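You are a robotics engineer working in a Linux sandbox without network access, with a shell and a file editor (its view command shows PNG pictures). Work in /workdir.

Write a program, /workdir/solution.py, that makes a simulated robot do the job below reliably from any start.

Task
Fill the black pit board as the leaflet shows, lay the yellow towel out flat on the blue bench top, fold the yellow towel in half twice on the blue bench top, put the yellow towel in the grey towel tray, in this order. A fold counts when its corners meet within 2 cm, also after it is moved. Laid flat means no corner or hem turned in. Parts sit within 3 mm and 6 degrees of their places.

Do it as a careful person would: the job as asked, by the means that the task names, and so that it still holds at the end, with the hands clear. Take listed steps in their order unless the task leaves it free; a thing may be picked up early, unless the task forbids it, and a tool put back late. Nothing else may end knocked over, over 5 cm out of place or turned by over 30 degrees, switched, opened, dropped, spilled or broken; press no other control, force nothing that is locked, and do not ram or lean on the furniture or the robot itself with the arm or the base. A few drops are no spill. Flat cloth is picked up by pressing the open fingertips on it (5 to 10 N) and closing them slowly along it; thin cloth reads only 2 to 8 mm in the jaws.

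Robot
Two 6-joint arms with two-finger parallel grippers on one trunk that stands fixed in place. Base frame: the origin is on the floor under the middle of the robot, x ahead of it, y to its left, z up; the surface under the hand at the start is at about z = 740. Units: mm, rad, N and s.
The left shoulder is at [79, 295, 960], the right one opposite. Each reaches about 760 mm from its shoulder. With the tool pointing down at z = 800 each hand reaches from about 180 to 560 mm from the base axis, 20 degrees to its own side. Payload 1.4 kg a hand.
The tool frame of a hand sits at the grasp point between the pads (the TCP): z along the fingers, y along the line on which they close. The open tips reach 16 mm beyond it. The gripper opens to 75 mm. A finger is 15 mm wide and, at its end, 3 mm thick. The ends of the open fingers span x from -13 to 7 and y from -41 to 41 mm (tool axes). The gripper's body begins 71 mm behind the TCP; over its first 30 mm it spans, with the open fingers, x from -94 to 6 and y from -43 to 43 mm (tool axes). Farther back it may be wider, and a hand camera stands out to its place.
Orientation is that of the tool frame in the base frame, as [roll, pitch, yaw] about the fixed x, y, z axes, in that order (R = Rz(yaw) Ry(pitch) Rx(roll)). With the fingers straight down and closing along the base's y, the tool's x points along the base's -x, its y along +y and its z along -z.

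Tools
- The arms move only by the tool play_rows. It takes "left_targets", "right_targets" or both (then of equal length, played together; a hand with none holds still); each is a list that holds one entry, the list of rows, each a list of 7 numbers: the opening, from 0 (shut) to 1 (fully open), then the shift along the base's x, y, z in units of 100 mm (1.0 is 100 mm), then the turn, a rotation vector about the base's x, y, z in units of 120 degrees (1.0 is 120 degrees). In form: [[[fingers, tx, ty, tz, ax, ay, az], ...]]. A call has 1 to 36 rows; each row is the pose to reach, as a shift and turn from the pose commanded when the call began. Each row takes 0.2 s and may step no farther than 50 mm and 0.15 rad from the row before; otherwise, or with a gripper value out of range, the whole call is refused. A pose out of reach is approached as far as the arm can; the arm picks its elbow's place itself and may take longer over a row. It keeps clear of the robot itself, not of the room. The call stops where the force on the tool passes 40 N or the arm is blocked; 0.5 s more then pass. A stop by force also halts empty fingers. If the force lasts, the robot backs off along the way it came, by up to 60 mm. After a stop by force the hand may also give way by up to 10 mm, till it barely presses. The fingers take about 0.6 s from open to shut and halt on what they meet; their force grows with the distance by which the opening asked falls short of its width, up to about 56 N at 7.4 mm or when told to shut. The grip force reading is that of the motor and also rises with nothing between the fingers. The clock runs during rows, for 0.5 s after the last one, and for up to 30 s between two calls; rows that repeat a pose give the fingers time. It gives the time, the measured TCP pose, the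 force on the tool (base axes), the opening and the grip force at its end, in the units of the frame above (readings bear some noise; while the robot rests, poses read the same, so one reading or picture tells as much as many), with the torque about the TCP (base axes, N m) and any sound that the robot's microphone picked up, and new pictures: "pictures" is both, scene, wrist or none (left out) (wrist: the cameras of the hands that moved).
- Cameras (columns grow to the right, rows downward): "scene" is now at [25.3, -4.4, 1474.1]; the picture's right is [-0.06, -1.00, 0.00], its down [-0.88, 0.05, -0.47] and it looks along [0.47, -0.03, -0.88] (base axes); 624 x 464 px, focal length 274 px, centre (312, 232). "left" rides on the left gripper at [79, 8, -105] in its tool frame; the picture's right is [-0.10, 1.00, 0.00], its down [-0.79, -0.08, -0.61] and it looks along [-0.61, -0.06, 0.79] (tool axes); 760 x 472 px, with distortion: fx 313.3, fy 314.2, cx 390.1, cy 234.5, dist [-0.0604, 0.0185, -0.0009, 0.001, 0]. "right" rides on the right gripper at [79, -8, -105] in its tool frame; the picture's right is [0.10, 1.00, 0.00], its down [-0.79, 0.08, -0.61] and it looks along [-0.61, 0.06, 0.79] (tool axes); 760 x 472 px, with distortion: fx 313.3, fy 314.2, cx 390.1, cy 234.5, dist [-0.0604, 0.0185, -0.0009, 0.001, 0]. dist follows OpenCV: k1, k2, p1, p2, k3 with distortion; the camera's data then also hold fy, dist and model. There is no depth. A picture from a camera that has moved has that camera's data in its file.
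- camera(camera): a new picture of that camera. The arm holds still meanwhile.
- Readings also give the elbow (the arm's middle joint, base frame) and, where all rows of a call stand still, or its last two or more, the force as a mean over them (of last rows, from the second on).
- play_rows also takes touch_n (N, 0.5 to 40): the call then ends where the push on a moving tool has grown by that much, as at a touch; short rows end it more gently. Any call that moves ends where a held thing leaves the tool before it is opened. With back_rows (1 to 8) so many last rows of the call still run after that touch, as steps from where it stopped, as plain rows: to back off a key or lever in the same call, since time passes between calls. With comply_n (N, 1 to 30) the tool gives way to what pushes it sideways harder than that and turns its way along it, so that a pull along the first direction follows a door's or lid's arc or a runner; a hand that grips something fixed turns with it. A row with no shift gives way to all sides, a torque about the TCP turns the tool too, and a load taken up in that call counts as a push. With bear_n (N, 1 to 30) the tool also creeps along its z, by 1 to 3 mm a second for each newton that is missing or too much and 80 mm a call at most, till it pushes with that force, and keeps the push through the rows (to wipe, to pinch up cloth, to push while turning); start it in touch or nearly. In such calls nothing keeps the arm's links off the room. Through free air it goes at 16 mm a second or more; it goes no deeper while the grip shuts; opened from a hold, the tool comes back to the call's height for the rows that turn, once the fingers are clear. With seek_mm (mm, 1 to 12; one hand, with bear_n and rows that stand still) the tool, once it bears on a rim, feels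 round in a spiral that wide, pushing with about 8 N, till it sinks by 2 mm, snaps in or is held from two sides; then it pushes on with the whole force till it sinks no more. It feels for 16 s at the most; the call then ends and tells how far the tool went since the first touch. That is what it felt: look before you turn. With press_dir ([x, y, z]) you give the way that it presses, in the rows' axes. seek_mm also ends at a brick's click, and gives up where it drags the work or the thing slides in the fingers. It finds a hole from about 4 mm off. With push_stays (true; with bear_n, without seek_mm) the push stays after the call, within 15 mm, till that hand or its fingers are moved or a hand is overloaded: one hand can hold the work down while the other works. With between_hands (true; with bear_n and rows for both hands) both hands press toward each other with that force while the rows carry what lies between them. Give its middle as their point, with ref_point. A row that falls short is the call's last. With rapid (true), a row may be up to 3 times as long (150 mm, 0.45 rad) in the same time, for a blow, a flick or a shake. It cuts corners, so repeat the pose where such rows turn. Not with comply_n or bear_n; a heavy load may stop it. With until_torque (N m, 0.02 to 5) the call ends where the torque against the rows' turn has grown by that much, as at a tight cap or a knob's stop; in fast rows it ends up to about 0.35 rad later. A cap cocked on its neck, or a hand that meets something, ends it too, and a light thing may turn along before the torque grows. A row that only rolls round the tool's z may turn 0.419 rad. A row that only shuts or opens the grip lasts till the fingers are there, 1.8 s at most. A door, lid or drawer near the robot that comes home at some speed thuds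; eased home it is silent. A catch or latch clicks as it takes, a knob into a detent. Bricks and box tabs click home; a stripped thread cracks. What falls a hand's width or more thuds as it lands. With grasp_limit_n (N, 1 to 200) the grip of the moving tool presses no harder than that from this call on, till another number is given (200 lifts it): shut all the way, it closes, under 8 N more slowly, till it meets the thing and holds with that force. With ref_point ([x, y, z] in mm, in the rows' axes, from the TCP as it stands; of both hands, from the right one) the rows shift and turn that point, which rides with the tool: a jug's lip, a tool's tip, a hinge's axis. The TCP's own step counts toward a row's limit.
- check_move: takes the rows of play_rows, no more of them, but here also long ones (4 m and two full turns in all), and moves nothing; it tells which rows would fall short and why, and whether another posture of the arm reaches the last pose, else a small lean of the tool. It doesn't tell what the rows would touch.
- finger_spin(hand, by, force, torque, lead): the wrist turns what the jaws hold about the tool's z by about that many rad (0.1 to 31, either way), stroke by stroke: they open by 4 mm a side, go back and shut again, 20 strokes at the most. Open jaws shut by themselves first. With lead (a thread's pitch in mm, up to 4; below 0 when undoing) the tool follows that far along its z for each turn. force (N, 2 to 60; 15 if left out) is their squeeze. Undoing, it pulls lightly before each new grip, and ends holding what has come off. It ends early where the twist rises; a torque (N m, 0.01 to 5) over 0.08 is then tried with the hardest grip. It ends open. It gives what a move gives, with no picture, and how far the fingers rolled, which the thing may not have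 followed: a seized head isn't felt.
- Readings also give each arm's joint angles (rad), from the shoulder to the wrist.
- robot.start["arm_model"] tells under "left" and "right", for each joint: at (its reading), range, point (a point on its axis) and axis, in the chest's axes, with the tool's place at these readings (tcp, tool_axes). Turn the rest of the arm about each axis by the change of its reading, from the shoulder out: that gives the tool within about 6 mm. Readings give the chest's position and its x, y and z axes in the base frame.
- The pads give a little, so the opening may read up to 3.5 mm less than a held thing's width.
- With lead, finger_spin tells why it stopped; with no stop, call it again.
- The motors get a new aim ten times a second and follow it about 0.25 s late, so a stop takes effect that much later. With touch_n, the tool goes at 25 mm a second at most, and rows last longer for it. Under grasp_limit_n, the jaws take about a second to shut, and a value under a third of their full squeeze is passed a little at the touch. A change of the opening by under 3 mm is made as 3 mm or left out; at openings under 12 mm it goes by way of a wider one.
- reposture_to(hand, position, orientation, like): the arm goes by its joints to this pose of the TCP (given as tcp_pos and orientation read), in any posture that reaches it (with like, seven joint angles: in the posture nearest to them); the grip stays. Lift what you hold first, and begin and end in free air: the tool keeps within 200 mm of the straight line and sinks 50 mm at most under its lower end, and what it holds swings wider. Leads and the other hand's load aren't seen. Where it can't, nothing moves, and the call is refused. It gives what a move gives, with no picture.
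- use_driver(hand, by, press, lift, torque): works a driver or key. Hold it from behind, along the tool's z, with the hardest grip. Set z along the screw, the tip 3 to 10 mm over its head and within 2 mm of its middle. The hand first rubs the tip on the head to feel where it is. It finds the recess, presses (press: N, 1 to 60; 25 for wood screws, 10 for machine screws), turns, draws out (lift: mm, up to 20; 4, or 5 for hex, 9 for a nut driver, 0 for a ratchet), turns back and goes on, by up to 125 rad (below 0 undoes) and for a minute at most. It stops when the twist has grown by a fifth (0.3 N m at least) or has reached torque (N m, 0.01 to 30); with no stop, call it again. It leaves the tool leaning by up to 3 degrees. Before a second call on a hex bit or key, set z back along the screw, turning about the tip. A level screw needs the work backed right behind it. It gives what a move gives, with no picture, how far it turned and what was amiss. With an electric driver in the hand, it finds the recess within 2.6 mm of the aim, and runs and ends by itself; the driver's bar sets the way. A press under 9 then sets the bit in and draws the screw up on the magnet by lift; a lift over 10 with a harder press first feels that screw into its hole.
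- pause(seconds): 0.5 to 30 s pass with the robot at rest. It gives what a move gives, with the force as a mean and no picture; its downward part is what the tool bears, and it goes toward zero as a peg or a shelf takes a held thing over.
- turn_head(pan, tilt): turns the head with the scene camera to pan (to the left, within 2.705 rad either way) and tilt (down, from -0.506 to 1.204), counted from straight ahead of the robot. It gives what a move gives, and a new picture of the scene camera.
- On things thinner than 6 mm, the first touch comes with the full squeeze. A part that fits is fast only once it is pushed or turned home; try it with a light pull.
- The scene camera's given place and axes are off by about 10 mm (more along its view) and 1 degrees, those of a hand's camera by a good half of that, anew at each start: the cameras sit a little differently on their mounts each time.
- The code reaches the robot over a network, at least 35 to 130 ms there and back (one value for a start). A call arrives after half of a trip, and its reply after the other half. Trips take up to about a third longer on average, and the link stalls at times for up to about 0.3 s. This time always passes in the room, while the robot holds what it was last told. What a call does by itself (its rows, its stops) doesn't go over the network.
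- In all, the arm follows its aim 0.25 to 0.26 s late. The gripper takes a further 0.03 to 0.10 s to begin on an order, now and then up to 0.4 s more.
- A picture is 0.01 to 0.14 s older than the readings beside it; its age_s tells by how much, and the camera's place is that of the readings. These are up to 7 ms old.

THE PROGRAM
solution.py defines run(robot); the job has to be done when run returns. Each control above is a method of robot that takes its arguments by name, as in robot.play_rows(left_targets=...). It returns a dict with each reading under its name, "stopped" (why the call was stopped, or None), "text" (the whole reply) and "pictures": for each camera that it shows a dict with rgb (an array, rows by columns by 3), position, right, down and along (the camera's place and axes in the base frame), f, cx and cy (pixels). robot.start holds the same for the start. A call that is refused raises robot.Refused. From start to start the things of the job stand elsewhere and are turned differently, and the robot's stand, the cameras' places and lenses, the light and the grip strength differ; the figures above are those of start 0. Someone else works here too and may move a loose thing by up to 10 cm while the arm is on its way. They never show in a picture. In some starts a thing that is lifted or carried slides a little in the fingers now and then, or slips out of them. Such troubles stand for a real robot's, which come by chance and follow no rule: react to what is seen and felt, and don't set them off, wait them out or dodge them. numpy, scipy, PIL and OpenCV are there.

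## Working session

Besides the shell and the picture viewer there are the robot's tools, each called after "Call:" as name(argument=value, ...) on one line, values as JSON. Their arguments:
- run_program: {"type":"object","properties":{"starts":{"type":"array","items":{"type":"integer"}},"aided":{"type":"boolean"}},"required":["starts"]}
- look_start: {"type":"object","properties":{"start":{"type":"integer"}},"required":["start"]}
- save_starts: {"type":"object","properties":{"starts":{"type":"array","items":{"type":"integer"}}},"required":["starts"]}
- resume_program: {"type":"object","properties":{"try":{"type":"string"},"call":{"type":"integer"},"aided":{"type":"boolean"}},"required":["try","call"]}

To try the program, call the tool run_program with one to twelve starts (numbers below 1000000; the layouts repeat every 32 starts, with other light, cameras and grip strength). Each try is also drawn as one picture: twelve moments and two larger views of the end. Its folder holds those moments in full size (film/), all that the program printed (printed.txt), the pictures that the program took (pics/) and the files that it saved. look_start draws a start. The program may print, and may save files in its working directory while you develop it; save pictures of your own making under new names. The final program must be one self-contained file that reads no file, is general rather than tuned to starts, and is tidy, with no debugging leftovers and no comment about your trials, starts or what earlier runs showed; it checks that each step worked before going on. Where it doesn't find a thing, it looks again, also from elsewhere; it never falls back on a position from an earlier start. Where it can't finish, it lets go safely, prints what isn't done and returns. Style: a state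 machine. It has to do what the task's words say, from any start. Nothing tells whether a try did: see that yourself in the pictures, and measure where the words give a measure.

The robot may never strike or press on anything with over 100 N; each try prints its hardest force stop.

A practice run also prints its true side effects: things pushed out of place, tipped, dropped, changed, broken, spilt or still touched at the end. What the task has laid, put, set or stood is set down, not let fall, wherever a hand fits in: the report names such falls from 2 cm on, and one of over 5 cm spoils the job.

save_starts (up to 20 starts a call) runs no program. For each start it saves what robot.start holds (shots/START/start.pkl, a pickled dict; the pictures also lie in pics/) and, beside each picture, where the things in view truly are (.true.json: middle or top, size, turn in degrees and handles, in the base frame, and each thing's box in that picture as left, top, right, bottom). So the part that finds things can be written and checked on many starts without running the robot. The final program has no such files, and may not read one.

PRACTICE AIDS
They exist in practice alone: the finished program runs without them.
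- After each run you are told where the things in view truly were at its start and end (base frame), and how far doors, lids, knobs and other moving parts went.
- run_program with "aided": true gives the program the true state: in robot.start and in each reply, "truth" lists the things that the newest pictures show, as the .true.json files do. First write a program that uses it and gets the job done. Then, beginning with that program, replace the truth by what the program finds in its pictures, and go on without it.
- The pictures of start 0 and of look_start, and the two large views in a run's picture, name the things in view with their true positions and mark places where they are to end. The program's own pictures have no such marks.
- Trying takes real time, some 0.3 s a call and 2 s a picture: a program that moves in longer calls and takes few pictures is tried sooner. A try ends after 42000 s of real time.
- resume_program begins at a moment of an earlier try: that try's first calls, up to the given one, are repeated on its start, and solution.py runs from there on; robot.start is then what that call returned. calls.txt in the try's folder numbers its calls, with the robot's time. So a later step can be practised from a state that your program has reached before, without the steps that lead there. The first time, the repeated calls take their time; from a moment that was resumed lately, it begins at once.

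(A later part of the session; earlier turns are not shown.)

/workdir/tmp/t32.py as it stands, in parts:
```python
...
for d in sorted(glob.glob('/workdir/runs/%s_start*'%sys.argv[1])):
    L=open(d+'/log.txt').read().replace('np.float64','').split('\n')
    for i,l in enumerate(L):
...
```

```bash
cd /workdir; cat src/70_parts.py
```

```text
# ---------------------------------------------------------------- handling the parts

PAD = np.array([-1.5, 0.0, 9.5])
PLAY = 12.0
SQUEEZE = 45
LEANS = range(-20, 41, 10)


Style = collections.namedtuple("Style", "lean skew roll grip", defaults=(0, 0, 0))
Style.__doc__ = "How to take a part: the hand's lean, turn off the part's axis and roll about it; which grip of a pen."


def holding(point, heading, lean, floor=-math.inf, roll=0.0, width=0.0):
    """The tool pose with the pads at a point, or as near over it as the fingertips stay above a floor."""
    T = pose(point, rz(heading) @ rx(roll) @ ry(math.pi - lean)) @ pose(-PAD)
    lowest = apply(T, [[x, y * width / 2, 16.2] for x in (-5.5, 6.5) for y in (-1, 1)])[:, 2].min()
    return shifted(T, UP * max(0.0, floor - lowest))


def grasps(part, T, style):
    """Tool poses for taking a part that rests at T. A ring that has fallen over is taken by its flange."""
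    turn, lean = part.spot(T)[1] + rad(style.skew), rad(style.lean)
    if isinstance(part, Pen):
        point = apply(T, [0, 0, part.grips[style.grip]])
        return [holding(point, turn, lean, point[2] - part.width / 2 + 1.5, rad(style.roll), part.width)]
    headings = turn + np.radians(np.arange(90, 450, 60 if part.period < rad(90) else 20))
    if part.rest(T) is part.rests[0]:
        return [holding(T[:3, 3], heading, lean, max(T[2, 3], BENCH - 1) + part.flange + 2) for heading in headings]
    on_side, point = part.rest(T) is part.rests[2], apply(T, [0, 0, part.flange / 2])
    return [holding(point, heading, lean) for heading in ([turn, turn + math.pi] if on_side else headings)]


def makeshift_styles(part):
    """All ways to take a part just to move it, and what each costs."""
    if isinstance(part, Pen):
        styles = itertools.product((-15, 0, 15, 30), (0, 180), (0, -12, 12, -22, 22, -32, 32), (0, 1))
    else:
        styles = itertools.product(range(-45, 46, 5), (0,) if part.has_fallen() else (0, -15, 15, 30))
    styles = [Style(*style) for style in styles]
    return {s: abs(s.lean - 15) / 30 + abs(wrap(s.skew, 180)) / 15 + abs(s.roll) / 10 for s in styles}


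def resting_holds(part, style):
    """A part's poses in a hand that has taken it off the bench."""
    T = part.at([0, 0], 0)
    return [inv(grasp) @ T for grasp in grasps(part, T, style)]


def upright_holds(part, lean):
    """A part's poses in a hand that can seat it. A pen is gripped across its clip's direction."""
    if isinstance(part, Pen):
        return [inv(holding([0, 0, part.grips[1]], rad(heading), rad(lean))) for heading in (90, -90)]
    return resting_holds(part, Style(lean))


def hands_apart(part, giving, taking):
    """The gap between two hands that hold one part so."""
    return gap_between(*(placed(inv(hold), hand_balls(part.width + 2 * PLAY)) for hold in (giving, taking)))


def fitting_styles(part, leans):
    """The ways to take a part after which it can be seated with one of these leans, and what each costs."""
    if isinstance(part, Ring):
        return {Style(lean): cost for lean, cost in leans.items()}
    styles = {}
    for style in [Style(lean, skew) for lean in LEANS for skew in (0, 180)]:
        gaps = {lean: hands_apart(part, resting_holds(part, style)[0], upright_holds(part, lean)[0]) for lean in leans}
        styles[style] = abs(style.lean - 15) / 20 + min(leans[lean] + crowding(gaps[lean]) for lean in leans)
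    return styles


class Handler:
    """Takes the parts off the bench and seats them on the board."""

    def __init__(self, mover):
        self.mover, self.rig, self.scene, self.arms = mover, mover.rig, mover.scene, mover.arms

    def handiest(self, arm, choices, clearance, width, rise):
        """The best of some (cost, tool pose, ...) choices that the arm can come down to from `rise` above."""

        def tightness(choice):
            return crowding(min(clearance(shifted(choice[1], UP * z), width, True, False) for z in (0, rise / 2, rise)))

        def effort(T):
            return max(strain(arm, T), strain(arm, shifted(T, UP * rise))) + self.mover.whim(T)

        return least_costly([(cost + effort(T), T, *more) for cost, T, *more in choices], tightness)

    def seating(self, arm, part, hold):
        """The best (cost, tool pose, the part's pose on the board) for a part that is held so, or None."""
        board, choices = self.scene.board, []
        for seat, turn in itertools.product(self.scene.free_seats(part), range(0, 360, 15)):
            place = pose(seat, rz(rad(turn)))
            unlike = isinstance(part, Ring) and abs(wrap(rad(turn), part.period)) > 0.01
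            far_first = 8 - norm(apply(board.T, seat) - shoulder(arm.hand)) / 100
            choices.append((0.8 * unlike + far_first, board.T @ place @ inv(hold), place))
        return self.handiest(arm, choices, self.mover.room(arm, part, other=False), part.width + 9, part.depth + 22)

    def seating_leans(self, part):
        """The arm that is to seat a part, and what each lean of its hand costs there."""
        for arm in self.by_nearness(self.scene.board.middle()):
            seatings = {lean: self.seating(arm, part, upright_holds(part, lean)[0]) for lean in LEANS}
            costs = {lean: best[0] + abs(lean - 15) / 20 for lean, best in seatings.items() if best}
            if costs:
                return arm, costs
        raise Trouble(f"the place of the {part.name} is out of reach")

    def by_nearness(self, point):
        return sorted(self.arms.values(), key=lambda arm: norm(point - shoulder(arm.hand)))

    def best_grasp(self, arm, part, styles, T=None, but=()):
        """The best (cost, tool pose, style) for taking a part, given what each style costs later, or None."""
        T, choices = part.T if T is None else T, []
        for style, cost in styles.items():
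            for G in grasps(part, T, style):
                askance = 0 if part.rest(T) is part.rests[0] else 5 * (1 - G[:3, 2] @ T[:3, 2])
                choices.append((cost + askance + arm.distance(G) / 6, G, style))
        return self.handiest(arm, choices, self.mover.room(arm, part, *but, other=False), part.girth(T) + PLAY, 40)

    def is_covered(self, part):
        """Whether the towel lies on a part, or so near it that the fingers would catch the cloth."""

        def can_take(*but):
            return any(self.best_grasp(arm, part, makeshift_styles(part), but=but) for arm in self.arms.values())

        return self.scene.covers(part) or not can_take() and can_take(self.scene.heap)

    def recognise(self, view, part, close=False):
        """Update a resting part's pose from a hand's picture; tells whether it was seen."""
        fit = resting_fit(view.among(self.scene.things(part)), part, part.T)
        if not close and (fit.share < 0.75 or fit.count < 30):
            other = self.scene.find(view, part, part.spot()[0], least=0.45)
            fit = other if other and other.share > fit.share else fit
        if fit.share < 0.4 or fit.count < 25:
            return False
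        part.T = fit.T
        return True

    def confirm(self, part, first):
        """Get a close look at a resting part, with a certain arm if that can; tells whether it is there."""
        for arm, distances in ((first, (230, 280, 340)), (first, (400, 330, 460)), (self.mover.other(first), (300, 400))):
            view = self.mover.look_at(arm, part.middle(), distances)
            if view and self.recognise(view, part):
                return True
        part.T = None
        return False

    def locate(self, part, first):
        """Tells whether a part rests where it was seen or, failing that, anywhere else on the bench."""
        if part.T is not None and self.confirm(part, first):
            return True
        part.floor, middle = BENCH, self.scene.bench.T[1, 3]
        spots = [np.array([x, middle + y, BENCH]) for x in (200, 520) for y in (420, 140, -140, -420)]
        for spot in sorted(spots, key=lambda spot: abs(spot[1] - first.T[1, 3]) + spot[0]):
            view = self.mover.look_at(self.by_nearness(spot)[0], spot, (380, 320, 460))
            fit = view and self.scene.find(view, part, least=0.45)
            if fit:
                part.T = fit.T
                if self.confirm(part, first):
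                    return True
        return False

    def inspect(self, part, first):
        if not self.locate(part, first):
            raise Trouble(f"the {part.name} is nowhere to be seen")

    def picker(self, part):
        """The arm that is to take a part off the bench; a pen changes hands before it is seated."""
        seater = self.seating_leans(part)[0]
        return self.mover.other(seater) if isinstance(part, Pen) else seater

    def fetch(self, part):
        """Get a part that has been located into the hand that is to seat it; gives that arm."""
        (seater, leans), picker = self.seating_leans(part), self.picker(part)
        styles = fitting_styles(part, leans)
        if not self.best_grasp(picker, part, styles):
            self.bring_nearer(part, picker, styles)
        self.pick(picker, part, styles)
        if picker.width > part.width + 1.5:
            raise Trouble(f"the {part.name} does not sit square in the jaws")
        if picker is not seater:
            self.hand_over(picker, seater, leans)
        return seater

    def set_upright(self, part):
        """Turn a ring that has fallen over, by passing it from hand to hand."""
        styles = makeshift_styles(part)
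        for giver in self.by_nearness(part.middle()):
            if self.best_grasp(giver, part, styles):
                taker = self.mover.other(giver)
                self.pick(giver, part, styles)
                self.hand_over(giver, taker, {lean: abs(lean - 20) / 20 for lean in LEANS})
                return self.put_aside(taker)
        raise Trouble(f"the {part.name} cannot be taken where it has fallen")

    def bring_nearer(self, part, picker, styles):
        """Move a part to where it can be taken in one of the styles."""
        anyhow = makeshift_styles(part)
        for arm in self.by_nearness(part.middle()):
            if self.best_grasp(arm, part, anyhow):
                self.pick(arm, part, anyhow)
                self.put_aside(arm, lambda T: self.best_grasp(picker, part, styles, T))
                return self.inspect(part, picker)
        raise Trouble(f"the {part.name} cannot be taken where it lies")

    def hover(self, arm, part, styles):
        """Get over a resting part and see that it is still there; gives the pose for taking it."""
        rest = part.rest(part.T)
        for _ in range(4):
            best = self.best_grasp(arm, part, styles)
            if not best:
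                raise Trouble(f"the {part.name} cannot be taken where it lies")
            self.mover.travel(arm, shifted(best[1], UP * 40), margin=20)
            seen = self.recognise(self.rig.hand_view(arm), part, close=True)
            if not seen:
                self.inspect(part, arm)
            if part.rest(part.T) is not rest:
                raise Trouble(f"the {part.name} does not lie as it seemed to")
            grasp = min(grasps(part, part.T, best[2]), key=lambda G: strides(G, best[1]))
            if seen and norm(grasp[:3, 3] - best[1][:3, 3]) < 16 and strides(grasp, best[1]) < 4.5:
                return grasp
        raise Trouble(f"the {part.name} does not keep still")

    def pick(self, arm, part, styles):
        """Take a part off the bench in one of the styles; higher up where the jaws meet its flange."""
        width = part.girth(part.T)
        arm.opening = width + PLAY + 8
        grasp = self.hover(arm, part, styles)
        arm.opening = width + PLAY
        self.rig.settle({arm: shifted(grasp, UP * 22)}, tries=1)
        self.rig.settle({arm: shifted(grasp, UP * 6)}, tries=1, speed=0.3)
        for rise in (0, 4, 8):
            self.rig.settle({arm: shifted(grasp, UP * rise)}, within=1.5, tries=2, speed=0.2)
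            self.rig.grip({arm: 0}, grasp_limit_n=SQUEEZE)
            if arm.width < width + 6.5:
                break
            self.rig.grip({arm: width + PLAY + 4}, grasp_limit_n=200)
        self.note_hold(arm, part)
        self.rig.lift({arm: UP * 25})
        self.check_hold(arm)

    def note_hold(self, arm, part):
        """Reckon with a part in the jaws, which have set it square between them."""
        hold = inv(arm.T) @ part.T
        axis = hold[:3, 2]
        hold = pose(hold[:3, 3], rotm(np.cross(axis, unit(axis * [1, 0, 1]))) @ hold[:3, :3])
        gripped = apply(hold, [0, 0, (PAD - hold[:3, 3]) @ hold[:3, 2]])
        arm.held, arm.hold, part.floor = part, shifted(hold, [0, -gripped[1], 0]), BENCH
        self.check_hold(arm)

    def check_hold(self, arm):
        part = arm.held
        part.T = arm.T @ arm.hold
        if not part.width - 5 < arm.width < part.widest + 3:
            arm.held, part.T = None, part.at(*part.spot())
            raise Trouble(f"the {part.name} is not in the jaws")

    def refit_hold(self, arm, view):
        """Measure how the part sits in the jaws."""
        part, fits = arm.held, []
        view, pad = view.among(self.scene.things(part)), arm.T @ pose(PAD)
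        solids = [moved(solid, pose(-PAD) @ arm.hold) for solid in part.solids]
        for shift, tip in ((0, 0), (5, 0), (0, 8), (0, -8)):
            T = pad @ pose([0, 0, shift], ry(rad(tip)))
            fits.append(Fit([view], solids, T, [3, 0.5, 3, 1, 5, 1], pad, (14, 8, 5, 3, 2), BENCH_BLUE))
            if fits[-1].share > 0.8:
                break
        best = max(fits, key=lambda fit: fit.count)
        if best.share > 0.5 and best.count > 25:
            arm.hold = inv(arm.T) @ best.T @ pose(-PAD) @ arm.hold
        self.check_hold(arm)

    def meeting(self, giver, taker, leans):
        """The best (cost, giver's pose, taker's pose, taker's hold) for passing a part on, low over the bench."""
        part, choices = giver.held, []
        backs = {giver: pose([0, 0, -50]), taker: pose([0, 0, -part.clear - 12])}
        holds = [(cost, hold) for lean, cost in leans.items() for hold in upright_holds(part, lean)]
        holds = [(cost + crowding(hands_apart(part, giver.hold, hold), 1.0), hold) for cost, hold in holds]
        holds = sorted(holds, key=lambda entry: entry[0])[: 4 if isinstance(part, Pen) else 24]
        turns = Rotation.random(1500, random_state=0).as_matrix()
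        turns = turns[turns[:, 2, 2] < 0.2]
        near = max(300, self.scene.bounds()[0][0] + 60)
        places = itertools.cycle(itertools.product((near, near + 70), (-120, -40, 40), (830, 870, 930, 1000)))
        for R, place in zip(turns, places):
            G = pose(place, R)
            own = strain(giver, G) + (place[2] - 830) / 60 + giver.distance(G) / 8 + self.mover.whim(G)
            for cost, hold in holds if own < 10 else ():
                T = G @ giver.hold @ inv(hold)
                apart = strain(taker, T @ backs[taker]) + strain(giver, G @ backs[giver])
                choices.append((own + cost + max(strain(taker, T), apart), G, T, hold))
        rooms = {arm: self.mover.room(arm, other=False) for arm in (giver, taker)}

        def tightness(choice):
            G, T, wide = choice[1], choice[2], max(giver.width, part.width) + 2 * PLAY
            around = [rooms[a](P @ back, wide) for a, P in ((giver, G), (taker, T)) for back in (pose(), backs[a])]
            arms = gap_between(giver.balls(G, wide, False), taker.balls(T, wide))
            return crowding(min(around) - 12) + crowding(arms, 1.0)

        return least_costly(choices, tightness)

    def hand_over(self, giver, taker, leans):
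        """Pass a part to the other hand, which takes it from its upper end."""
        part = giver.held
        self.refit_hold(giver, self.rig.hand_view(giver))
        best = self.meeting(giver, taker, leans)
        if not best:
            raise Trouble(f"the hands cannot meet to pass the {part.name}")
        hold, taker.opening = best[3], part.width + 2 * PLAY
        self.mover.travel(giver, best[1], margin=20)
        self.refit_hold(giver, self.rig.hand_view(giver))
        self.mover.travel(taker, part.T @ inv(hold) @ pose([0, 0, -part.clear - 12]), margin=20)
        for back in (part.clear - 25, 20, 0):
            self.check_hold(giver)
            view = self.rig.hand_view(taker).among(self.scene.things(part) + gripper(giver.T, giver.width))
            guess = slide(view, part.solids, [part.T], 30, BENCH_BLUE)[:1] or [(0, part.T)]
            fit = Fit([view], part.solids, guess[0][1], [4, 4, 4, 1.5, 1.5, 1.5], part.T, behind=BENCH_BLUE)
            part.T = fit.T if fit.share > 0.5 and fit.count > 25 else part.T
            self.rig.settle({taker: part.T @ inv(hold) @ pose([0, 0, -back])}, 1.5, 1 if back else 2, 0.3)
        self.rig.grip({taker: 0}, grasp_limit_n=SQUEEZE)
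        self.note_hold(taker, part)
        self.rig.grip({giver: giver.width + 2 * PLAY}, grasp_limit_n=200)
        giver.held = None
        self.rig.straight({giver: giver.T @ pose([0, 0, -50])}, 0.5)
        self.check_hold(taker)
        self.mover.step_aside(giver)

    def lower(self, arm, goal):
        """Let the held part down in steps till it stalls, as the soft joints lag; gives how far it is from the goal."""
        owed = 0.0
        for _ in range(8):
            height = arm.T[2, 3] - goal[2, 3]
            if height < 1.5 or arm.force[2] > 5 or owed > 18:
                break
            aim = max(height - 14, -1.5)
            self.rig.settle({arm: shifted(goal, UP * aim)}, tries=1, speed=0.2)
            owed += arm.T[2, 3] - goal[2, 3] - aim
        return arm.T[2, 3] - goal[2, 3]

    def let_go(self, arm, rise):
        part, arm.held = arm.held, None
        self.rig.grip({arm: max(arm.width, part.width) + 9}, grasp_limit_n=200)
        self.rig.settle({arm: shifted(arm.T, UP * rise)}, within=10, tries=2)

    def put_aside(self, arm, suits=lambda T: True):
        """Set the part in the jaws down on a free spot of the bench, as near to its usual rest as the hand allows."""
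        part, choices = arm.held, []
        low, high = self.scene.bounds()
        ways = [(4 * k, rest) for k, rest in enumerate(part.rests)]
        if isinstance(part, Pen):
            ways = [(slant / 2, part.rests[0] @ pose(R=ry(rad(-slant)))) for slant in (0, 20, 40, 60)]
        for x, y, turn in itertools.product(range(250, 480, 45), range(-280, 281, 70), range(0, 360, 30)):
            if x > low[0] + part.radius + 15 and low[1] + 100 < y < high[1] - 100:
                for cost, rest in ways:
                    T = part.at([x, y], rad(turn), rest) @ pose(R=rz(-bearing(arm.hold[2, :2])))
                    choices.append((abs(x - 340) / 100 + abs(y) / 150 + cost, T @ inv(arm.hold), T))
        clearance, things = self.mover.room(arm, other=False), self.scene.obstacles(part)

        def tightness(choice):
            room = min(clearance(choice[1], arm.width + 10, True, False), gap(placed(choice[2], part.balls), things) - 25)
            return crowding(room) if room < 3 or suits(choice[2]) else math.inf

        choices = [(c + max(strain(arm, G), strain(arm, shifted(G, UP * 40))), G, T) for c, G, T in choices]
        best = least_costly(choices, tightness)
        if not best:
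            raise Trouble(f"there is no free spot for the {part.name}")
        self.mover.travel(arm, shifted(best[1], UP * 25), margin=20)
        self.lower(arm, best[1])
        part.T = part.at(*part.spot(best[2]), part.rest(best[2]))
        self.let_go(arm, 50)

    def sight_seat(self, arm):
        """Look at the board and at the part in the jaws, in one picture; tells whether the board was seen."""
        view, board = self.rig.hand_view(arm), self.scene.board
        self.check_hold(arm)
        fit = self.mover.refit(view, board, reach=0) or self.mover.refit(view, board, reach=50)
        if fit:
            board.T = fit.T
        if isinstance(arm.held, Ring):
            self.refit_hold(arm, view)
        return fit is not None

    def over_seat(self, arm, place, height):
        return self.scene.board.T @ shifted(place, UP * height) @ inv(arm.hold)

    def approach_seat(self, arm):
        """Carry the part in the jaws to above its place, wherever the board is by then; gives that place."""
        part, board = arm.held, self.scene.board
        for _ in range(4):
            best = self.seating(arm, part, arm.hold)
            if not best:
                raise Trouble(f"the {part.name} cannot be seated as it is held")
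            self.mover.travel(arm, self.over_seat(arm, best[2], part.depth + 40), margin=20)
            if not self.sight_seat(arm):
                self.mover.find_board(arm)
            elif norm(part.T[:2, 3] - (board.T @ best[2])[:2, 3]) < 20:
                return best[2]
        raise Trouble("the board does not keep still")

    def insert(self, arm, place, feel):
        """Line the part up over its place and let it down, feeling round if need be; tells whether it went home."""
        part = arm.held
        for height in (14, 9, 7, 7, 7):
            self.rig.settle({arm: self.over_seat(arm, place, part.depth + height)}, tries=1, speed=0.35)
            if not self.sight_seat(arm):
                return False
            miss = (inv(self.scene.board.T @ place) @ part.T)[:3, 3] - UP * part.depth
            if norm(miss[:2]) < 1.0 and miss[2] < 13:
                break
        home = self.over_seat(arm, place, 0)
        if self.lower(arm, home) > part.leeway and feel:
            self.rig.press([arm], 6, 2, seek_mm=5)
            self.rig.ease_off(arm)
            self.lower(arm, home)
        self.check_hold(arm)
        miss = (inv(self.scene.board.T @ place) @ part.T)[:3, 3]
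        return miss[2] < part.leeway and norm(miss[:2]) < 12

    def seat(self, arm):
        """Set the part in the jaws on its peg or into its tube, and let go.

        A pen is seen end on, so its slant in the jaws is unsure: each attempt allows for another.
        """
        part, hold = arm.held, arm.hold
        for attempt, slant in enumerate((0, -2.3, 2.3, -4.6, 4.6)):
            if isinstance(part, Pen):
                arm.hold = pose(PAD, ry(rad(slant))) @ pose(-PAD) @ hold
            place = self.approach_seat(arm)
            if self.insert(arm, place, attempt > 0 and isinstance(part, Ring)):
                part.seat = place
                return self.let_go(arm, part.clear)
            self.rig.lift({arm: UP * (part.depth + 20)})
        raise Trouble(f"the {part.name} did not go home")

    def at_home(self, view, part):
        """How much of a seated part's outline shows where it should; None if too little of it is in sight."""
        view = view.among(self.scene.things(part))
        crisp = [solid for solid in part.solids if not solid.shiny]
        fit = Fit([view], crisp, part.T, [1, 1, 1, 2, 2, 20], reaches=(4, 3, 2), behind=BENCH_BLUE)
        return fit.share if len(fit.edges[0][3]) > 14 else None

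    def board_views(self):
        """Up to four pictures of the board, taken one by one from different sides."""
        board, seen_from = self.scene.board, []
        arm = self.by_nearness(board.middle())[0]
        self.mover.find_board(arm)
        for T in self.mover.viewpoints(arm, board.middle(), (260, 320, 380), margin=50):
            if len(seen_from) < 4 and all(strides(T, other) > 4 for other in seen_from):
                seen_from.append(T)
                self.mover.travel(arm, T)
                view = self.rig.hand_view(arm)
                fit = self.mover.refit(view, board)
                if fit:
                    board.T = fit.T
                    yield view

    def astray(self, parts):
        """Those of the parts, thought seated, that no view of the board shows in their places."""
        doubts = {part: [] for part in parts}
        for view in self.board_views():
            shares = {part: self.at_home(view, part) for part in doubts}
            doubts = {part: doubts[part] + [s] * (s is not None) for part, s in shares.items() if (s or 0) < 0.4}
            if not doubts:
                break
        return [part for part, shares in doubts.items() if len(shares) > 1]

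    def search_board(self, part):
        """Look whether a part that was lost near the board has landed on the plate, or even in its place."""
        board = self.scene.board
        if part.T is None or norm((part.middle() - board.middle())[:2]) > 260:
            return
        below = [seat for seat in self.scene.free_seats(part) if norm((apply(board.T, seat) - part.middle())[:2]) < 30]
        step, least = (15, 0.78) if isinstance(part, Ring) else (90, 0.5)
        part.T, part.floor = None, BENCH + PLATE
        for view in itertools.islice(self.board_views(), 4 if below else 2):
            for seat, turn in itertools.product(below, np.arange(0, part.period, rad(step))):
                with part.supposed(board.T @ pose(seat, rz(turn))):
                    if (self.at_home(view, part) or 0) > least:
                        part.seat = pose(seat, rz(turn))
                        return
            fit = self.scene.find(view, part, board.spot()[0])
            if fit:
                part.T = fit.T
                return
        part.floor = BENCH
```

```bash
cd /workdir; sed 's/np.float64//g; s/array//g; s/, /,/g' runs/041_start460/log.txt | awk '{ n=substr($3,2)+0; if (n>25 && n<680) print }' | grep -vE "settle|sight_seat" | cut -c1-210 | head -150
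```

```text
 148  37.8 #27 calib right [7.5,5.7,6.7,4.0,2.0,2.4,2.0,1.1] [-2.5  0.9  5.4] [579.5 300.4 740. ] []
 239  62.4 #40 calib left [4.9,1.7,2.4,1.5,1.7,3.8] [-9.6  3.3  2.8] [579.5 300.4 740. ] []
 261  68.9 #43 locate ('red wheel nut',(([309.,535.,749.]),(1.0)),[310.0,531.0,750.0])
 290  75.9 #50 pick l w35.5 hold [ 5.5  0.  24.6] tilt -20.6
 370  89.3 #64 seat TROUBLE DROPPED
 370  89.3 #64 seat_part TROUBLE DROPPED
 370  89.3 #64 PRINT Setback: DROPPED. 
 382  92.3 #67 find_board (([580.,300.,740.]),1.7105589384727655)
 388  93.7 #69 search_board ('red wheel nut',(754.0,([-49., -3., 24.]),(1.0)),[(([-46., -2., 24.]),0),(([-27.,182., 11.]),0)])
 403  97.1 #71 recover 
 424 103.3 #73 locate ('red wheel nut',(([588.,252.,764.]),(1.0)),[588.0,253.0,764.0])
 458 111.3 #81 pick l w35.1 hold [ 2.3 -0.  23. ] tilt -20.1
 530 123.0 #96 lower ((-0.5),([0.1,0.3,0. ]))
 540 125.4 #99 seat ('red wheel nut',(([ 0.6,-1. ,10. ]),0,[579.0,300.0,763.0],98.0),(0.99),[('red',(0.96))])
 549 127.5 #101 locate ('red wheel nut',(([403.,245.,748.]),(1.0)),[403.0,247.0,750.0])
 588 136.9 #108 pick l w35.3 hold [10.3  0.  21.5] tilt -40.4
 639 144.7 #117 lower ((-1.0),([0.8,0. ,0.6]))
 655 147.0 #120 seat ('red wheel nut',(([ 0.7, 0.2,10. ]),0,[579.0,300.0,763.0],98.0),(0.96),[('red',(0.85)),('red',(0.79))])
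 667 149.9 #122 locate ('blue wheel nut',(([393.,477.,749.]),(1.0)),[394.0,475.0,750.0])
 700 158.3 #129 pick l w35.2 hold [ 5.9  0.  24.4] tilt -30.0
 758 167.6 #142 lower ((-1.0),([ 0.2, 0. ,-0.1]))
 772 169.9 #145 seat ('blue wheel nut',(([ 1.2,-0.3,10. ]),0,[579.0,300.0,763.0],98.0),(0.9),[('red',None),('red',(0.84)),('blu',(0.79))])
 784 172.8 #147 locate ('blue wheel nut',(([392.,159.,750.]),(1.0)),[393.0,160.0,750.0])
 819 181.5 #154 pick l w35.2 hold [ 3.5 -0.  23.9] tilt -20.0
 909 196.3 #169 lower ((-0.8),([ 0.5,-0.2,-0.7]))
 921 198.6 #172 seat ('blue wheel nut',(([ 0.3,-0.4,10. ]),0,[579.0,300.0,763.0],98.0),(0.96),[('red',None),('red',None),('blu',(0.79)),('blu',(0.9))])
 935 201.6 #174 locate ('socket',(([305.,341.,762.]),(1.0)),[308.0,340.0,761.0])
 974 211.8 #182 pick l w31.4 hold [17.5  0.  42.2] tilt -29.9
1028 220.6 #190 lower ((12.7),([-6.1, 0. , 2.2]))
1078 228.1 #201 lower ((17.1),([ 0. ,-0.2, 3.8]))
1273 251.1 #209 lower ((17.1),([ 0.1,-0.5, 1.6]))
1339 260.7 #224 lower ((17.7),([-1.4,-0.7, 1.1]))
1529 283.1 #231 lower ((16.6),([-3.5,-1.1, 2.6]))
1595 291.8 #244 lower ((17.4),([-1.7, 0. , 2.3]))
1806 315.7 #253 lower ((16.5),([-1.4,-1. , 1.6]))
1866 324.1 #266 lower ((16.9),([-1.1, 0. , 0.4]))
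2078 349.0 #276 lower ((6.2),([-6.7,-1.8, 7.4]))
2090 350.4 #277 seat TROUBLE the socket did not go home
2090 350.4 #277 seat_part TROUBLE the socket did not go home
2090 350.4 #277 PRINT Setback: the socket did not go home. 
2139 359.2 #282 lower ((7.8),([-0.7,-0.8, 3.4]))
2154 362.4 #285 put_aside 
2158 363.4 #286 search_board ('socket',(740.0,([-262., 280.,  23.]),(1.0)),[(([-264., 275.,  23.]),0)])
2176 367.0 #288 recover 
2199 373.0 #290 locate ('socket',(([343., -4.,764.]),(1.0)),[345.0,-1.0,761.0])
2243 382.5 #298 pick l w31.5 hold [17.7 -0.  42.7] tilt -29.9
2305 391.8 #307 lower ((15.4),([-5.6, 0.4, 3.3]))
2359 399.8 #316 lower ((17.6),([0.1,0.1,3.2]))
2562 422.8 #324 lower ((16.7),([-1.7,-1.4, 1.9]))
2619 430.4 #334 lower ((17.4),([ 1.3,-0.4, 6.1]))
2834 453.5 #342 lower ((17.1),([-3.2,-0.4, 1.7]))
2891 461.1 #353 lower ((17.7),([-0.7,-0.4, 1.8]))
3086 483.8 #361 lower ((17.6),([-0.2,-0.8, 1.4]))
3154 493.5 #376 lower ((16.8),([-2.2, 0.6, 3.2]))
3362 517.4 #385 lower ((16.5),([-1. ,-1.3, 2.5]))
3372 518.8 #386 seat TROUBLE the socket did not go home
3372 518.8 #386 seat_part TROUBLE the socket did not go home
3372 518.8 #386 PRINT Setback: the socket did not go home. 
3443 531.0 #393 lower ((3.6),([1. ,2.7,4.4]))
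3457 534.2 #396 put_aside 
3460 535.0 #397 search_board ('socket',(740.0,([-263., 279.,  23.]),(1.0)),[(([-271., 277.,  23.]),0)])
3476 538.6 #399 recover 
3497 544.9 #401 locate ('socket',(([340.,-10.,764.]),(1.0)),[343.0,-7.0,761.0])
3529 552.4 #408 pick l w31.5 hold [23.2 -0.  39.4] tilt -40.0
3603 564.2 #423 lower ((1.3),([-5.6, 0.2, 3.5]))
3622 567.3 #426 seat ('socket',(([ 0.8, 0.5,21. ]),0,[579.0,300.0,763.0],98.0),(0.88),[('red',None),('red',(0.93)),('blu',(0.67)),('blu',None),('soc',(0.96))])
3636 571.0 #428 locate ('valve tool',(([ 376.,-110., 747.]),(-0.0)),[376.0,-112.0,746.0])
3677 580.7 #436 pick r w12.1 hold [-12.   -0.   19.3] tilt 70.1
3809 604.6 #451 hand_over l w12.1 hold [18.3  0.  57.1] tilt -19.9
3874 614.1 #461 lower ((5.0),([-2.2,-0.2, 8.1]))
3890 617.0 #465 seat ('valve tool',(([ 0.9, 0.3,46. ]),0,[579.0,300.0,763.0],98.0),(0.92),[('red',(0.82)),('red',None),('blu',(0.97)),('blu',None),('soc',(1.0)),('val',(0.76))])
3898 619.3 #467 locate ('paint marker',(([ 316.,-343., 748.]),(-0.0)),[317.0,-342.0,747.0])
3932 628.0 #474 pick r w13.7 hold [-28.7   0.   17.2] tilt 80.5
4067 651.0 #488 hand_over l w13.7 hold [23.7  0.  76.1] tilt -20.4
4133 659.8 #497 lower ((-0.9),([-2.9,-0.8, 0.8]))
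4152 662.2 #500 seat ('paint marker',(([ 1.4,-0.5,63. ]),0,[579.0,300.0,763.0],98.0),(0.92),[('red',(1.0)),('red',(0.68)),('blu',(0.62)),('blu',(1.0)),('soc',(0.98)),('val',(0.92)),('pai',(0.83))])
4161 664.4 #502 locate ('pressure tester',(([ 376.,-332., 747.]),(0.0)),[373.0,-328.0,747.0])
4202 674.2 #510 pick r w11.2 hold [27.8  0.   9.7] tilt -100.1
4332 695.5 #524 hand_over l w13.1 hold [21.9 -0.  73.3] tilt -20.2
4417 706.5 #536 lower ((43.5),([ 0.5,-0.4, 9. ]))
4468 713.7 #544 lower ((18.0),([0.5,0.1,5.8]))
4533 720.9 #557 lower ((43.3),([ 1.8,-0.1, 5.1]))
4620 731.9 #573 lower ((23.2),([-0.6, 0. , 8.8]))
4676 739.0 #582 lower ((41.5),([-2.4,-0.4, 8.9]))
4687 740.3 #583 seat TROUBLE the pressure tester did not go home
4687 740.3 #583 seat_part TROUBLE the pressure tester did not go home
4687 740.3 #583 PRINT Setback: the pressure tester did not go home. 
4719 750.6 #590 lower ((1.2),([ 0.7,-0.2, 1.2]))
4723 753.0 #592 put_aside 
4725 753.9 #593 search_board ('pressure tester',(740.0,([-265., 286.,   9.]),(0.0)),[(([-275., 286.,  10.]),86)])
4734 758.8 #595 recover 
4742 763.9 #597 locate ('pressure tester',(([336.,  5.,747.]),(0.0)),[334.0,-11.0,748.0])
4756 772.4 #605 pick r w11.1 hold [29.   0.  10.8] tilt -100.2
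4789 786.4 #617 hand_over TROUBLE the pressure tester is not in the jaws
4789 786.4 #617 seat_part TROUBLE the pressure tester is not in the jaws
4789 786.4 #617 PRINT Setback: the pressure tester is not in the jaws. 
4797 789.3 #618   stop: stopped in row 9 (left hand): the force on the tool passed its limit at 42 N (the readings are from after the stop); the commanded pose is now the measured one
4797 789.3 #618 put_aside TROUBLE the arm was stopped on its way
4797 789.3 #618 recover TROUBLE the arm was stopped on its way
4797 789.3 #618 PRINT Setback: the arm was stopped on its way. 
4810 794.0 #619   stop: stopped in row 17 (right hand): the arm was blocked; the commanded pose is now the measured one
4810 794.0 #619 put_aside TROUBLE the arm was stopped on its way
4810 794.0 #619 recover TROUBLE the arm was stopped on its way
4810 794.0 #619 PRINT Setback: the arm was stopped on its way. 
4819 797.6 #620   stop: stopped in row 11 (right hand): the arm was blocked; the commanded pose is now the measured one
4819 797.6 #620 put_aside TROUBLE the arm was stopped on its way
4819 797.6 #620 recover TROUBLE the arm was stopped on its way
4819 797.6 #620 PRINT Setback: the arm was stopped on its way. 
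4827 800.8 #621   stop: stopped in row 10 (right hand): the held thing left the tool; the commanded pose is now the measured one
4827 800.8 #621 put_aside TROUBLE the arm was stopped on its way
4827 800.8 #621 recover TROUBLE the arm was stopped on its way
4827 800.8 #621 PRINT Setback: the arm was stopped on its way. 
4829 802.0 #622 search_board ('pressure tester',(740.0,([-276., 282.,  18.]),(-0.1)),[(([ -96., 640.,-563.]),116)])
4837 806.1 #624 recover 
4869 824.4 #632 locate ('pressure tester',(([699.,188.,747.]),(0.0)),[-87.0,263.0,7.0])
4869 824.4 #632 bring_nearer TROUBLE the pressure tester cannot be taken where it lies
4869 824.4 #632 seat_part TROUBLE the pressure tester cannot be taken where it lies
4869 824.4 #632 PRINT Setback: the pressure tester cannot be taken where it lies. 
4877 829.3 #635 find_board (([578.3,300.4,740. ]),1.7095217772018454)
4890 836.7 #640 search_board ('pressure tester',None,[])
4897 840.2 #642 recover 
4939 864.7 #653 confirm FAILED
4972 882.1 #663 locate ('pressure tester',(([703.,378.,747.]),(-0.0)),[-87.0,263.0,7.0])
4972 882.1 #663 bring_nearer TROUBLE the pressure tester cannot be taken where it lies
4972 882.1 #663 seat_part TROUBLE the pressure tester cannot be taken where it lies
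4972 882.1 #663 PRINT Setback: the pressure tester cannot be taken where it lies. 
4972 882.1 #663 SKIPPED pressure tester
4978 885.5 #666 find_board (([578.7,300.2,740. ]),1.7084718804588994)
4981 886.7 #668 at_home ('blue wheel nut',(0.59))
4992 892.8 #672 astray []
4998 896.4 #674 >lay_out area 0.431 sides [181 255 198 160] flaw 24 q01 [[459,87],[400,-84]] | open 0.45 [[480,39,3],[401,-36,3],[650,-95,3],[507,109,6]]
5005 896.4 #674 make_room (([435.,-10.]),(0.0),([  0.,-60.]))
```

View /workdir/runs/041_start460/film.png

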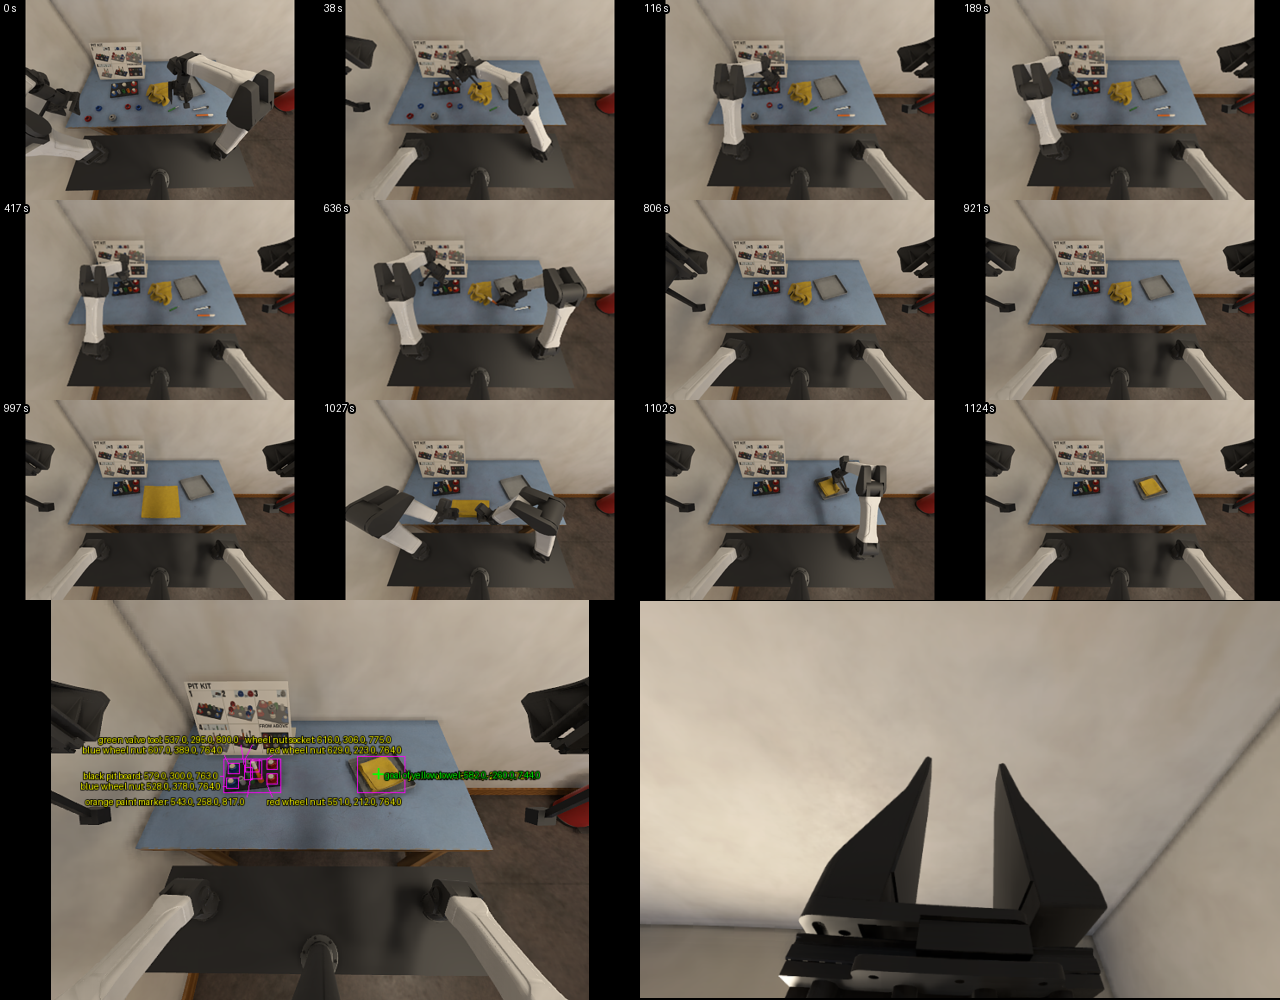

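```bash
cd /workdir; cat dev/pics.py; cat dev/lib.py; cat dev/common.py | cut -c1-260
```

```text
"""pics.py cols run:call ... : the pictures of those (1-based) log entries; run:a-b for a range"""
exec(open('/workdir/dev/lib.py').read())
ims=[];cols=int(sys.argv[1]);C={}
for a in sys.argv[2:]:
    run,n=a.split(':');L=C.setdefault(run,None) or load(run);C[run]=L;lo,hi=(n.split('-')*2)[:2] if '-' in n else (n,n)
    for k in range(int(lo),int(hi)+1):
        for name,p in L[k-1][2].get('pictures',{}).items():
            im=p['rgb'][...,::-1];im=(im if name=='scene' else im[::-1,::-1]).copy();cv2.putText(im,f'{run[-3:]} #{k} {name}',(4,22),0,.8,(0,255,255),2);ims.append(im)
W=1600//cols;sheet(ims,'/workdir/tmp/a.png',cols,W,int(W*.62));print(len(ims))
import glob, pickle, json, time, os, sys
for _f in sorted(glob.glob('/workdir/src/[0-9]*.py')):
    exec(compile(open(_f).read(), _f, 'exec'))
np.set_printoptions(precision=2, suppress=True, linewidth=170)
def given(pic): return pose(pic['position'], Rotation.from_matrix(np.array([pic['right'],pic['down'],pic['along']]).T).as_matrix())
def read_pose(d,h): return pose(d[h+'_tcp_pos'],Rotation.from_euler('xyz',d[h+'_orientation']).as_matrix())
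def draw(view, fits, scale=2, crop=True):
    im=cv2.resize(view.rgb[...,::-1].astype(np.uint8),None,fx=scale,fy=scale,interpolation=cv2.INTER_CUBIC); allp=[]
    for f in fits:
        for v,o,uv,cl in f.edges:
            if v is not view: continue
            pr=v.project(apply(f.T,o.points)); ok=(abs(((pr-uv)*o.normal).sum(1))<1.2)&(cl>0); allp.append(pr)
            for p,k in zip(pr,ok): cv2.circle(im,tuple(np.round(((p+.5)*scale-.5)*4).astype(int).tolist()),4,(0,255,0) if k else (255,0,255),-1,cv2.LINE_AA,2)
    if crop and allp and len(np.vstack(allp)):
        a=np.vstack(allp);lo=np.maximum((a.min(0)-15)*scale,0).astype(int);hi=((a.max(0)+15)*scale).astype(int);im=im[lo[1]:hi[1],lo[0]:hi[0]]
    return im[::-1,::-1].copy() if view.size[0]==760 else im
def sheet(ims,out,cols,w,h):
    rows=-(-len(ims)//cols);M=np.zeros((rows*h,cols*w,3),np.uint8)
    for k,i in enumerate(ims):
        s=min(w/i.shape[1],h/i.shape[0]);i=cv2.resize(i,(max(1,int(i.shape[1]*s)),max(1,int(i.shape[0]*s))),interpolation=cv2.INTER_AREA if s<1 else cv2.INTER_CUBIC)
        M[k//cols*h:k//cols*h+i.shape[0],k%cols*w:k%cols*w+i.shape[1]]=i
    cv2.imwrite(out,M)
def hull_dist(view,solid_pts,T,uv_flat):
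    l=apply(inv(view.T)@T,solid_pts);f=l[:,:2]/l[:,2:]*view.focal[0]
    r=cv2.convexHull(f.astype(np.float32),returnPoints=False).ravel();a=f[r];n=unit(np.roll(a,-1,0)-a)[:,::-1]*[1,-1]
    return (uv_flat@n.T-(a*n).sum(1)).max(1)
def flat_of(view,uv):
    l=view.rays(uv)@view.T[:3,:3];return l[:,:2]/l[:,2:]*view.focal[0]
def finger_solids(w): return [Solid(p.points+[0,s*w/2,0],BLACK) for s in (1,-1) for p in FINGERS[s]]+PALM
def mount_of(h,pics):
    """camera pose in the tool frame from pictures of equal opening"""
    V=[View(p,CAMERA_MOUNT[h]) for p,w in pics];S=finger_solids(pics[0][1])
    G=[pose(-CAMERA_MOUNT[h][:3,2]*d) for d in range(-30,36,5)]
    T0=max((slide(v,S,G,50,behind=ANY_BACKDROP)[0] for v in V[:3]),key=lambda a:a[0])[1]
    f=Fit(V,S,pose(T0[:3,3]),[8,8,10,.3,.3,.3],prior=np.eye(4),reaches=(12,8,5,3,2),behind=ANY_BACKDROP)
    return inv(f.T)@CAMERA_MOUNT[h],f
def load(run):
    L=[]
    with open(glob.glob(f'/workdir/runs/{run}')[0]+'/log.pkl','rb') as f:
        while True:
            try: L.append(pickle.load(f))
            except EOFError: return L
def track(run,h,lo,hi):
    """integrated command vs reading"""
    L=load(run);s=int(run.split('start')[1])%32;C=None
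    for n,(c,k,r,st) in enumerate(L,1):
        if h+'_tcp_pos' not in r: continue
        rd=read_pose(r,h)
        if C is None: C=read_pose(pickle.load(open(f'/workdir/shots/{s}/start.pkl','rb')),h)
        rows=k.get(h+'_targets',[[]])[0];step=np.zeros(3)
        if rows: w=np.array(rows[-1]);step=w[1:4]*100;C=pose(C[:3,3]+step,rotm(w[4:]*rad(120))@C[:3,:3])
        if r.get('stopped'): C=rd
        if lo<=n<=hi: print(n,c[:4],len(rows),'t%.1f'%r['time'],'step',step.round(1),'read',rd[:3,3].round(1),'lag',(rd[:3,3]-C[:3,3]).round(1),'F',r[h+'_ft_force'],'w',r[h+'_gripper_width'],'STOP' if r.get('stopped') else '')
START=int(os.getcwd().split('start')[-1].split('_')[0])
NAMES={'socket':'wheel nut socket'}
def truth_of(name,near):
    c=[t for k,v in _TRUTH.items() if k.endswith(name) for t in v[-6:] if 'centre' in t][::-1]
    return min(c,key=lambda t:round(norm(np.array(t['centre'][:2])-near[:2])/20),default=None)
def traced(cls,name,after=None):
    f=getattr(cls,name)
    def g(self,*a,**k):
        t=time.process_time()
        try: r=f(self,*a,**k)
        except Trouble as e: say(name,'TROUBLE',e);raise
        m=after(self,r,*a,**k) if after else ''
        if m is not None: say(name,m)
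        return r
    g.__name__=name;setattr(cls,name,g)
def hold_text(arm):
    if arm.held is None: return 'empty'
    return '%s w%.1f hold %s tilt %.1f'%(arm.hand[0],arm.width,arm.hold[:3,3].round(1),np.degrees(np.arctan2(arm.hold[0,2],-arm.hold[2,2])))
def on_board(part):
    b=_TRUTH['black pit board'][-1];B=pose(at_height(b['centre'],BENCH),rz(rad(b['yaw'])));t=truth_of(part.name,apply(B,part.seat[:3,3]))
    return (apply(inv(B),t['centre'])-part.seat[:3,3]).round(1),t['tilt'],b['centre'],b['yaw']
def seat_note(H,r,arm):
    p=H.scene.seated()[-1];v=H.rig.hand_view(arm);f=H.mover.refit(v,H.scene.board,reach=0)
    if f: H.scene.board.T=f.T
    H.scene.things()
    return p.name,on_board(p) if _TRUTH else '',f and round(f.share,2),[(q.name[:3],None if s is None else round(s,2)) for q in H.scene.seated() for s in [H.at_home(v,q)]]
traced(Handler,'locate',lambda H,r,p,a:(p.name,r and (p.middle().round(),round(p.T[2,2],1)),r and _TRUTH and (truth_of(p.name,p.middle()) or {}).get('centre')))
traced(Handler,'confirm',lambda H,r,p,a:None if r else 'FAILED')
traced(Handler,'bring_nearer');traced(Handler,'set_upright');traced(Handler,'put_aside')
traced(Handler,'pick',lambda H,r,a,p,s:hold_text(a))
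traced(Handler,'hand_over',lambda H,r,g,t,l:hold_text(t))
traced(Handler,'sight_seat',lambda H,r,a:(r,hold_text(a),apply(inv(H.scene.board.T),a.held.T[:3,3]).round(1)))
traced(Handler,'lower',lambda H,r,a,g:(round(r,1),a.force))
traced(Handler,'seat',seat_note);traced(Mover,'find_board',lambda M,r,a:M.scene.board.spot())
_cal=calibrate
def calibrate(a,s):
    _cal(a,s);S=_J[0].scene
    say('calib',a.hand,[round(float(norm(offset(a.true(r)@rel,T)[:3])),1) for r,rel,T,w in s],a.shift,S.board.spot()[0],[p.name for p in S.parts if p.T is None])
_J=[];_ji=Job.__init__
def _init(s,r): _ji(s,r);_J.append(s)
Job.__init__=_init
traced(Handler,'astray',lambda H,r,p:[q.name for q in r]);traced(Handler,'at_home',lambda H,r,v,p:None if r is None or r>.6 else (p.name,round(r,2)));traced(Job,'recover');traced(Job,'get_ready');traced(Job,'seat_part',lambda J,r:None);traced(Job,'uncover_part
def print(*a):
    import sys,builtins
    e=sys.exc_info()[1];say('PRINT',*a,traceback.format_exc()[-600:] if e and not isinstance(e,Trouble) else '');builtins.print(*a)
```

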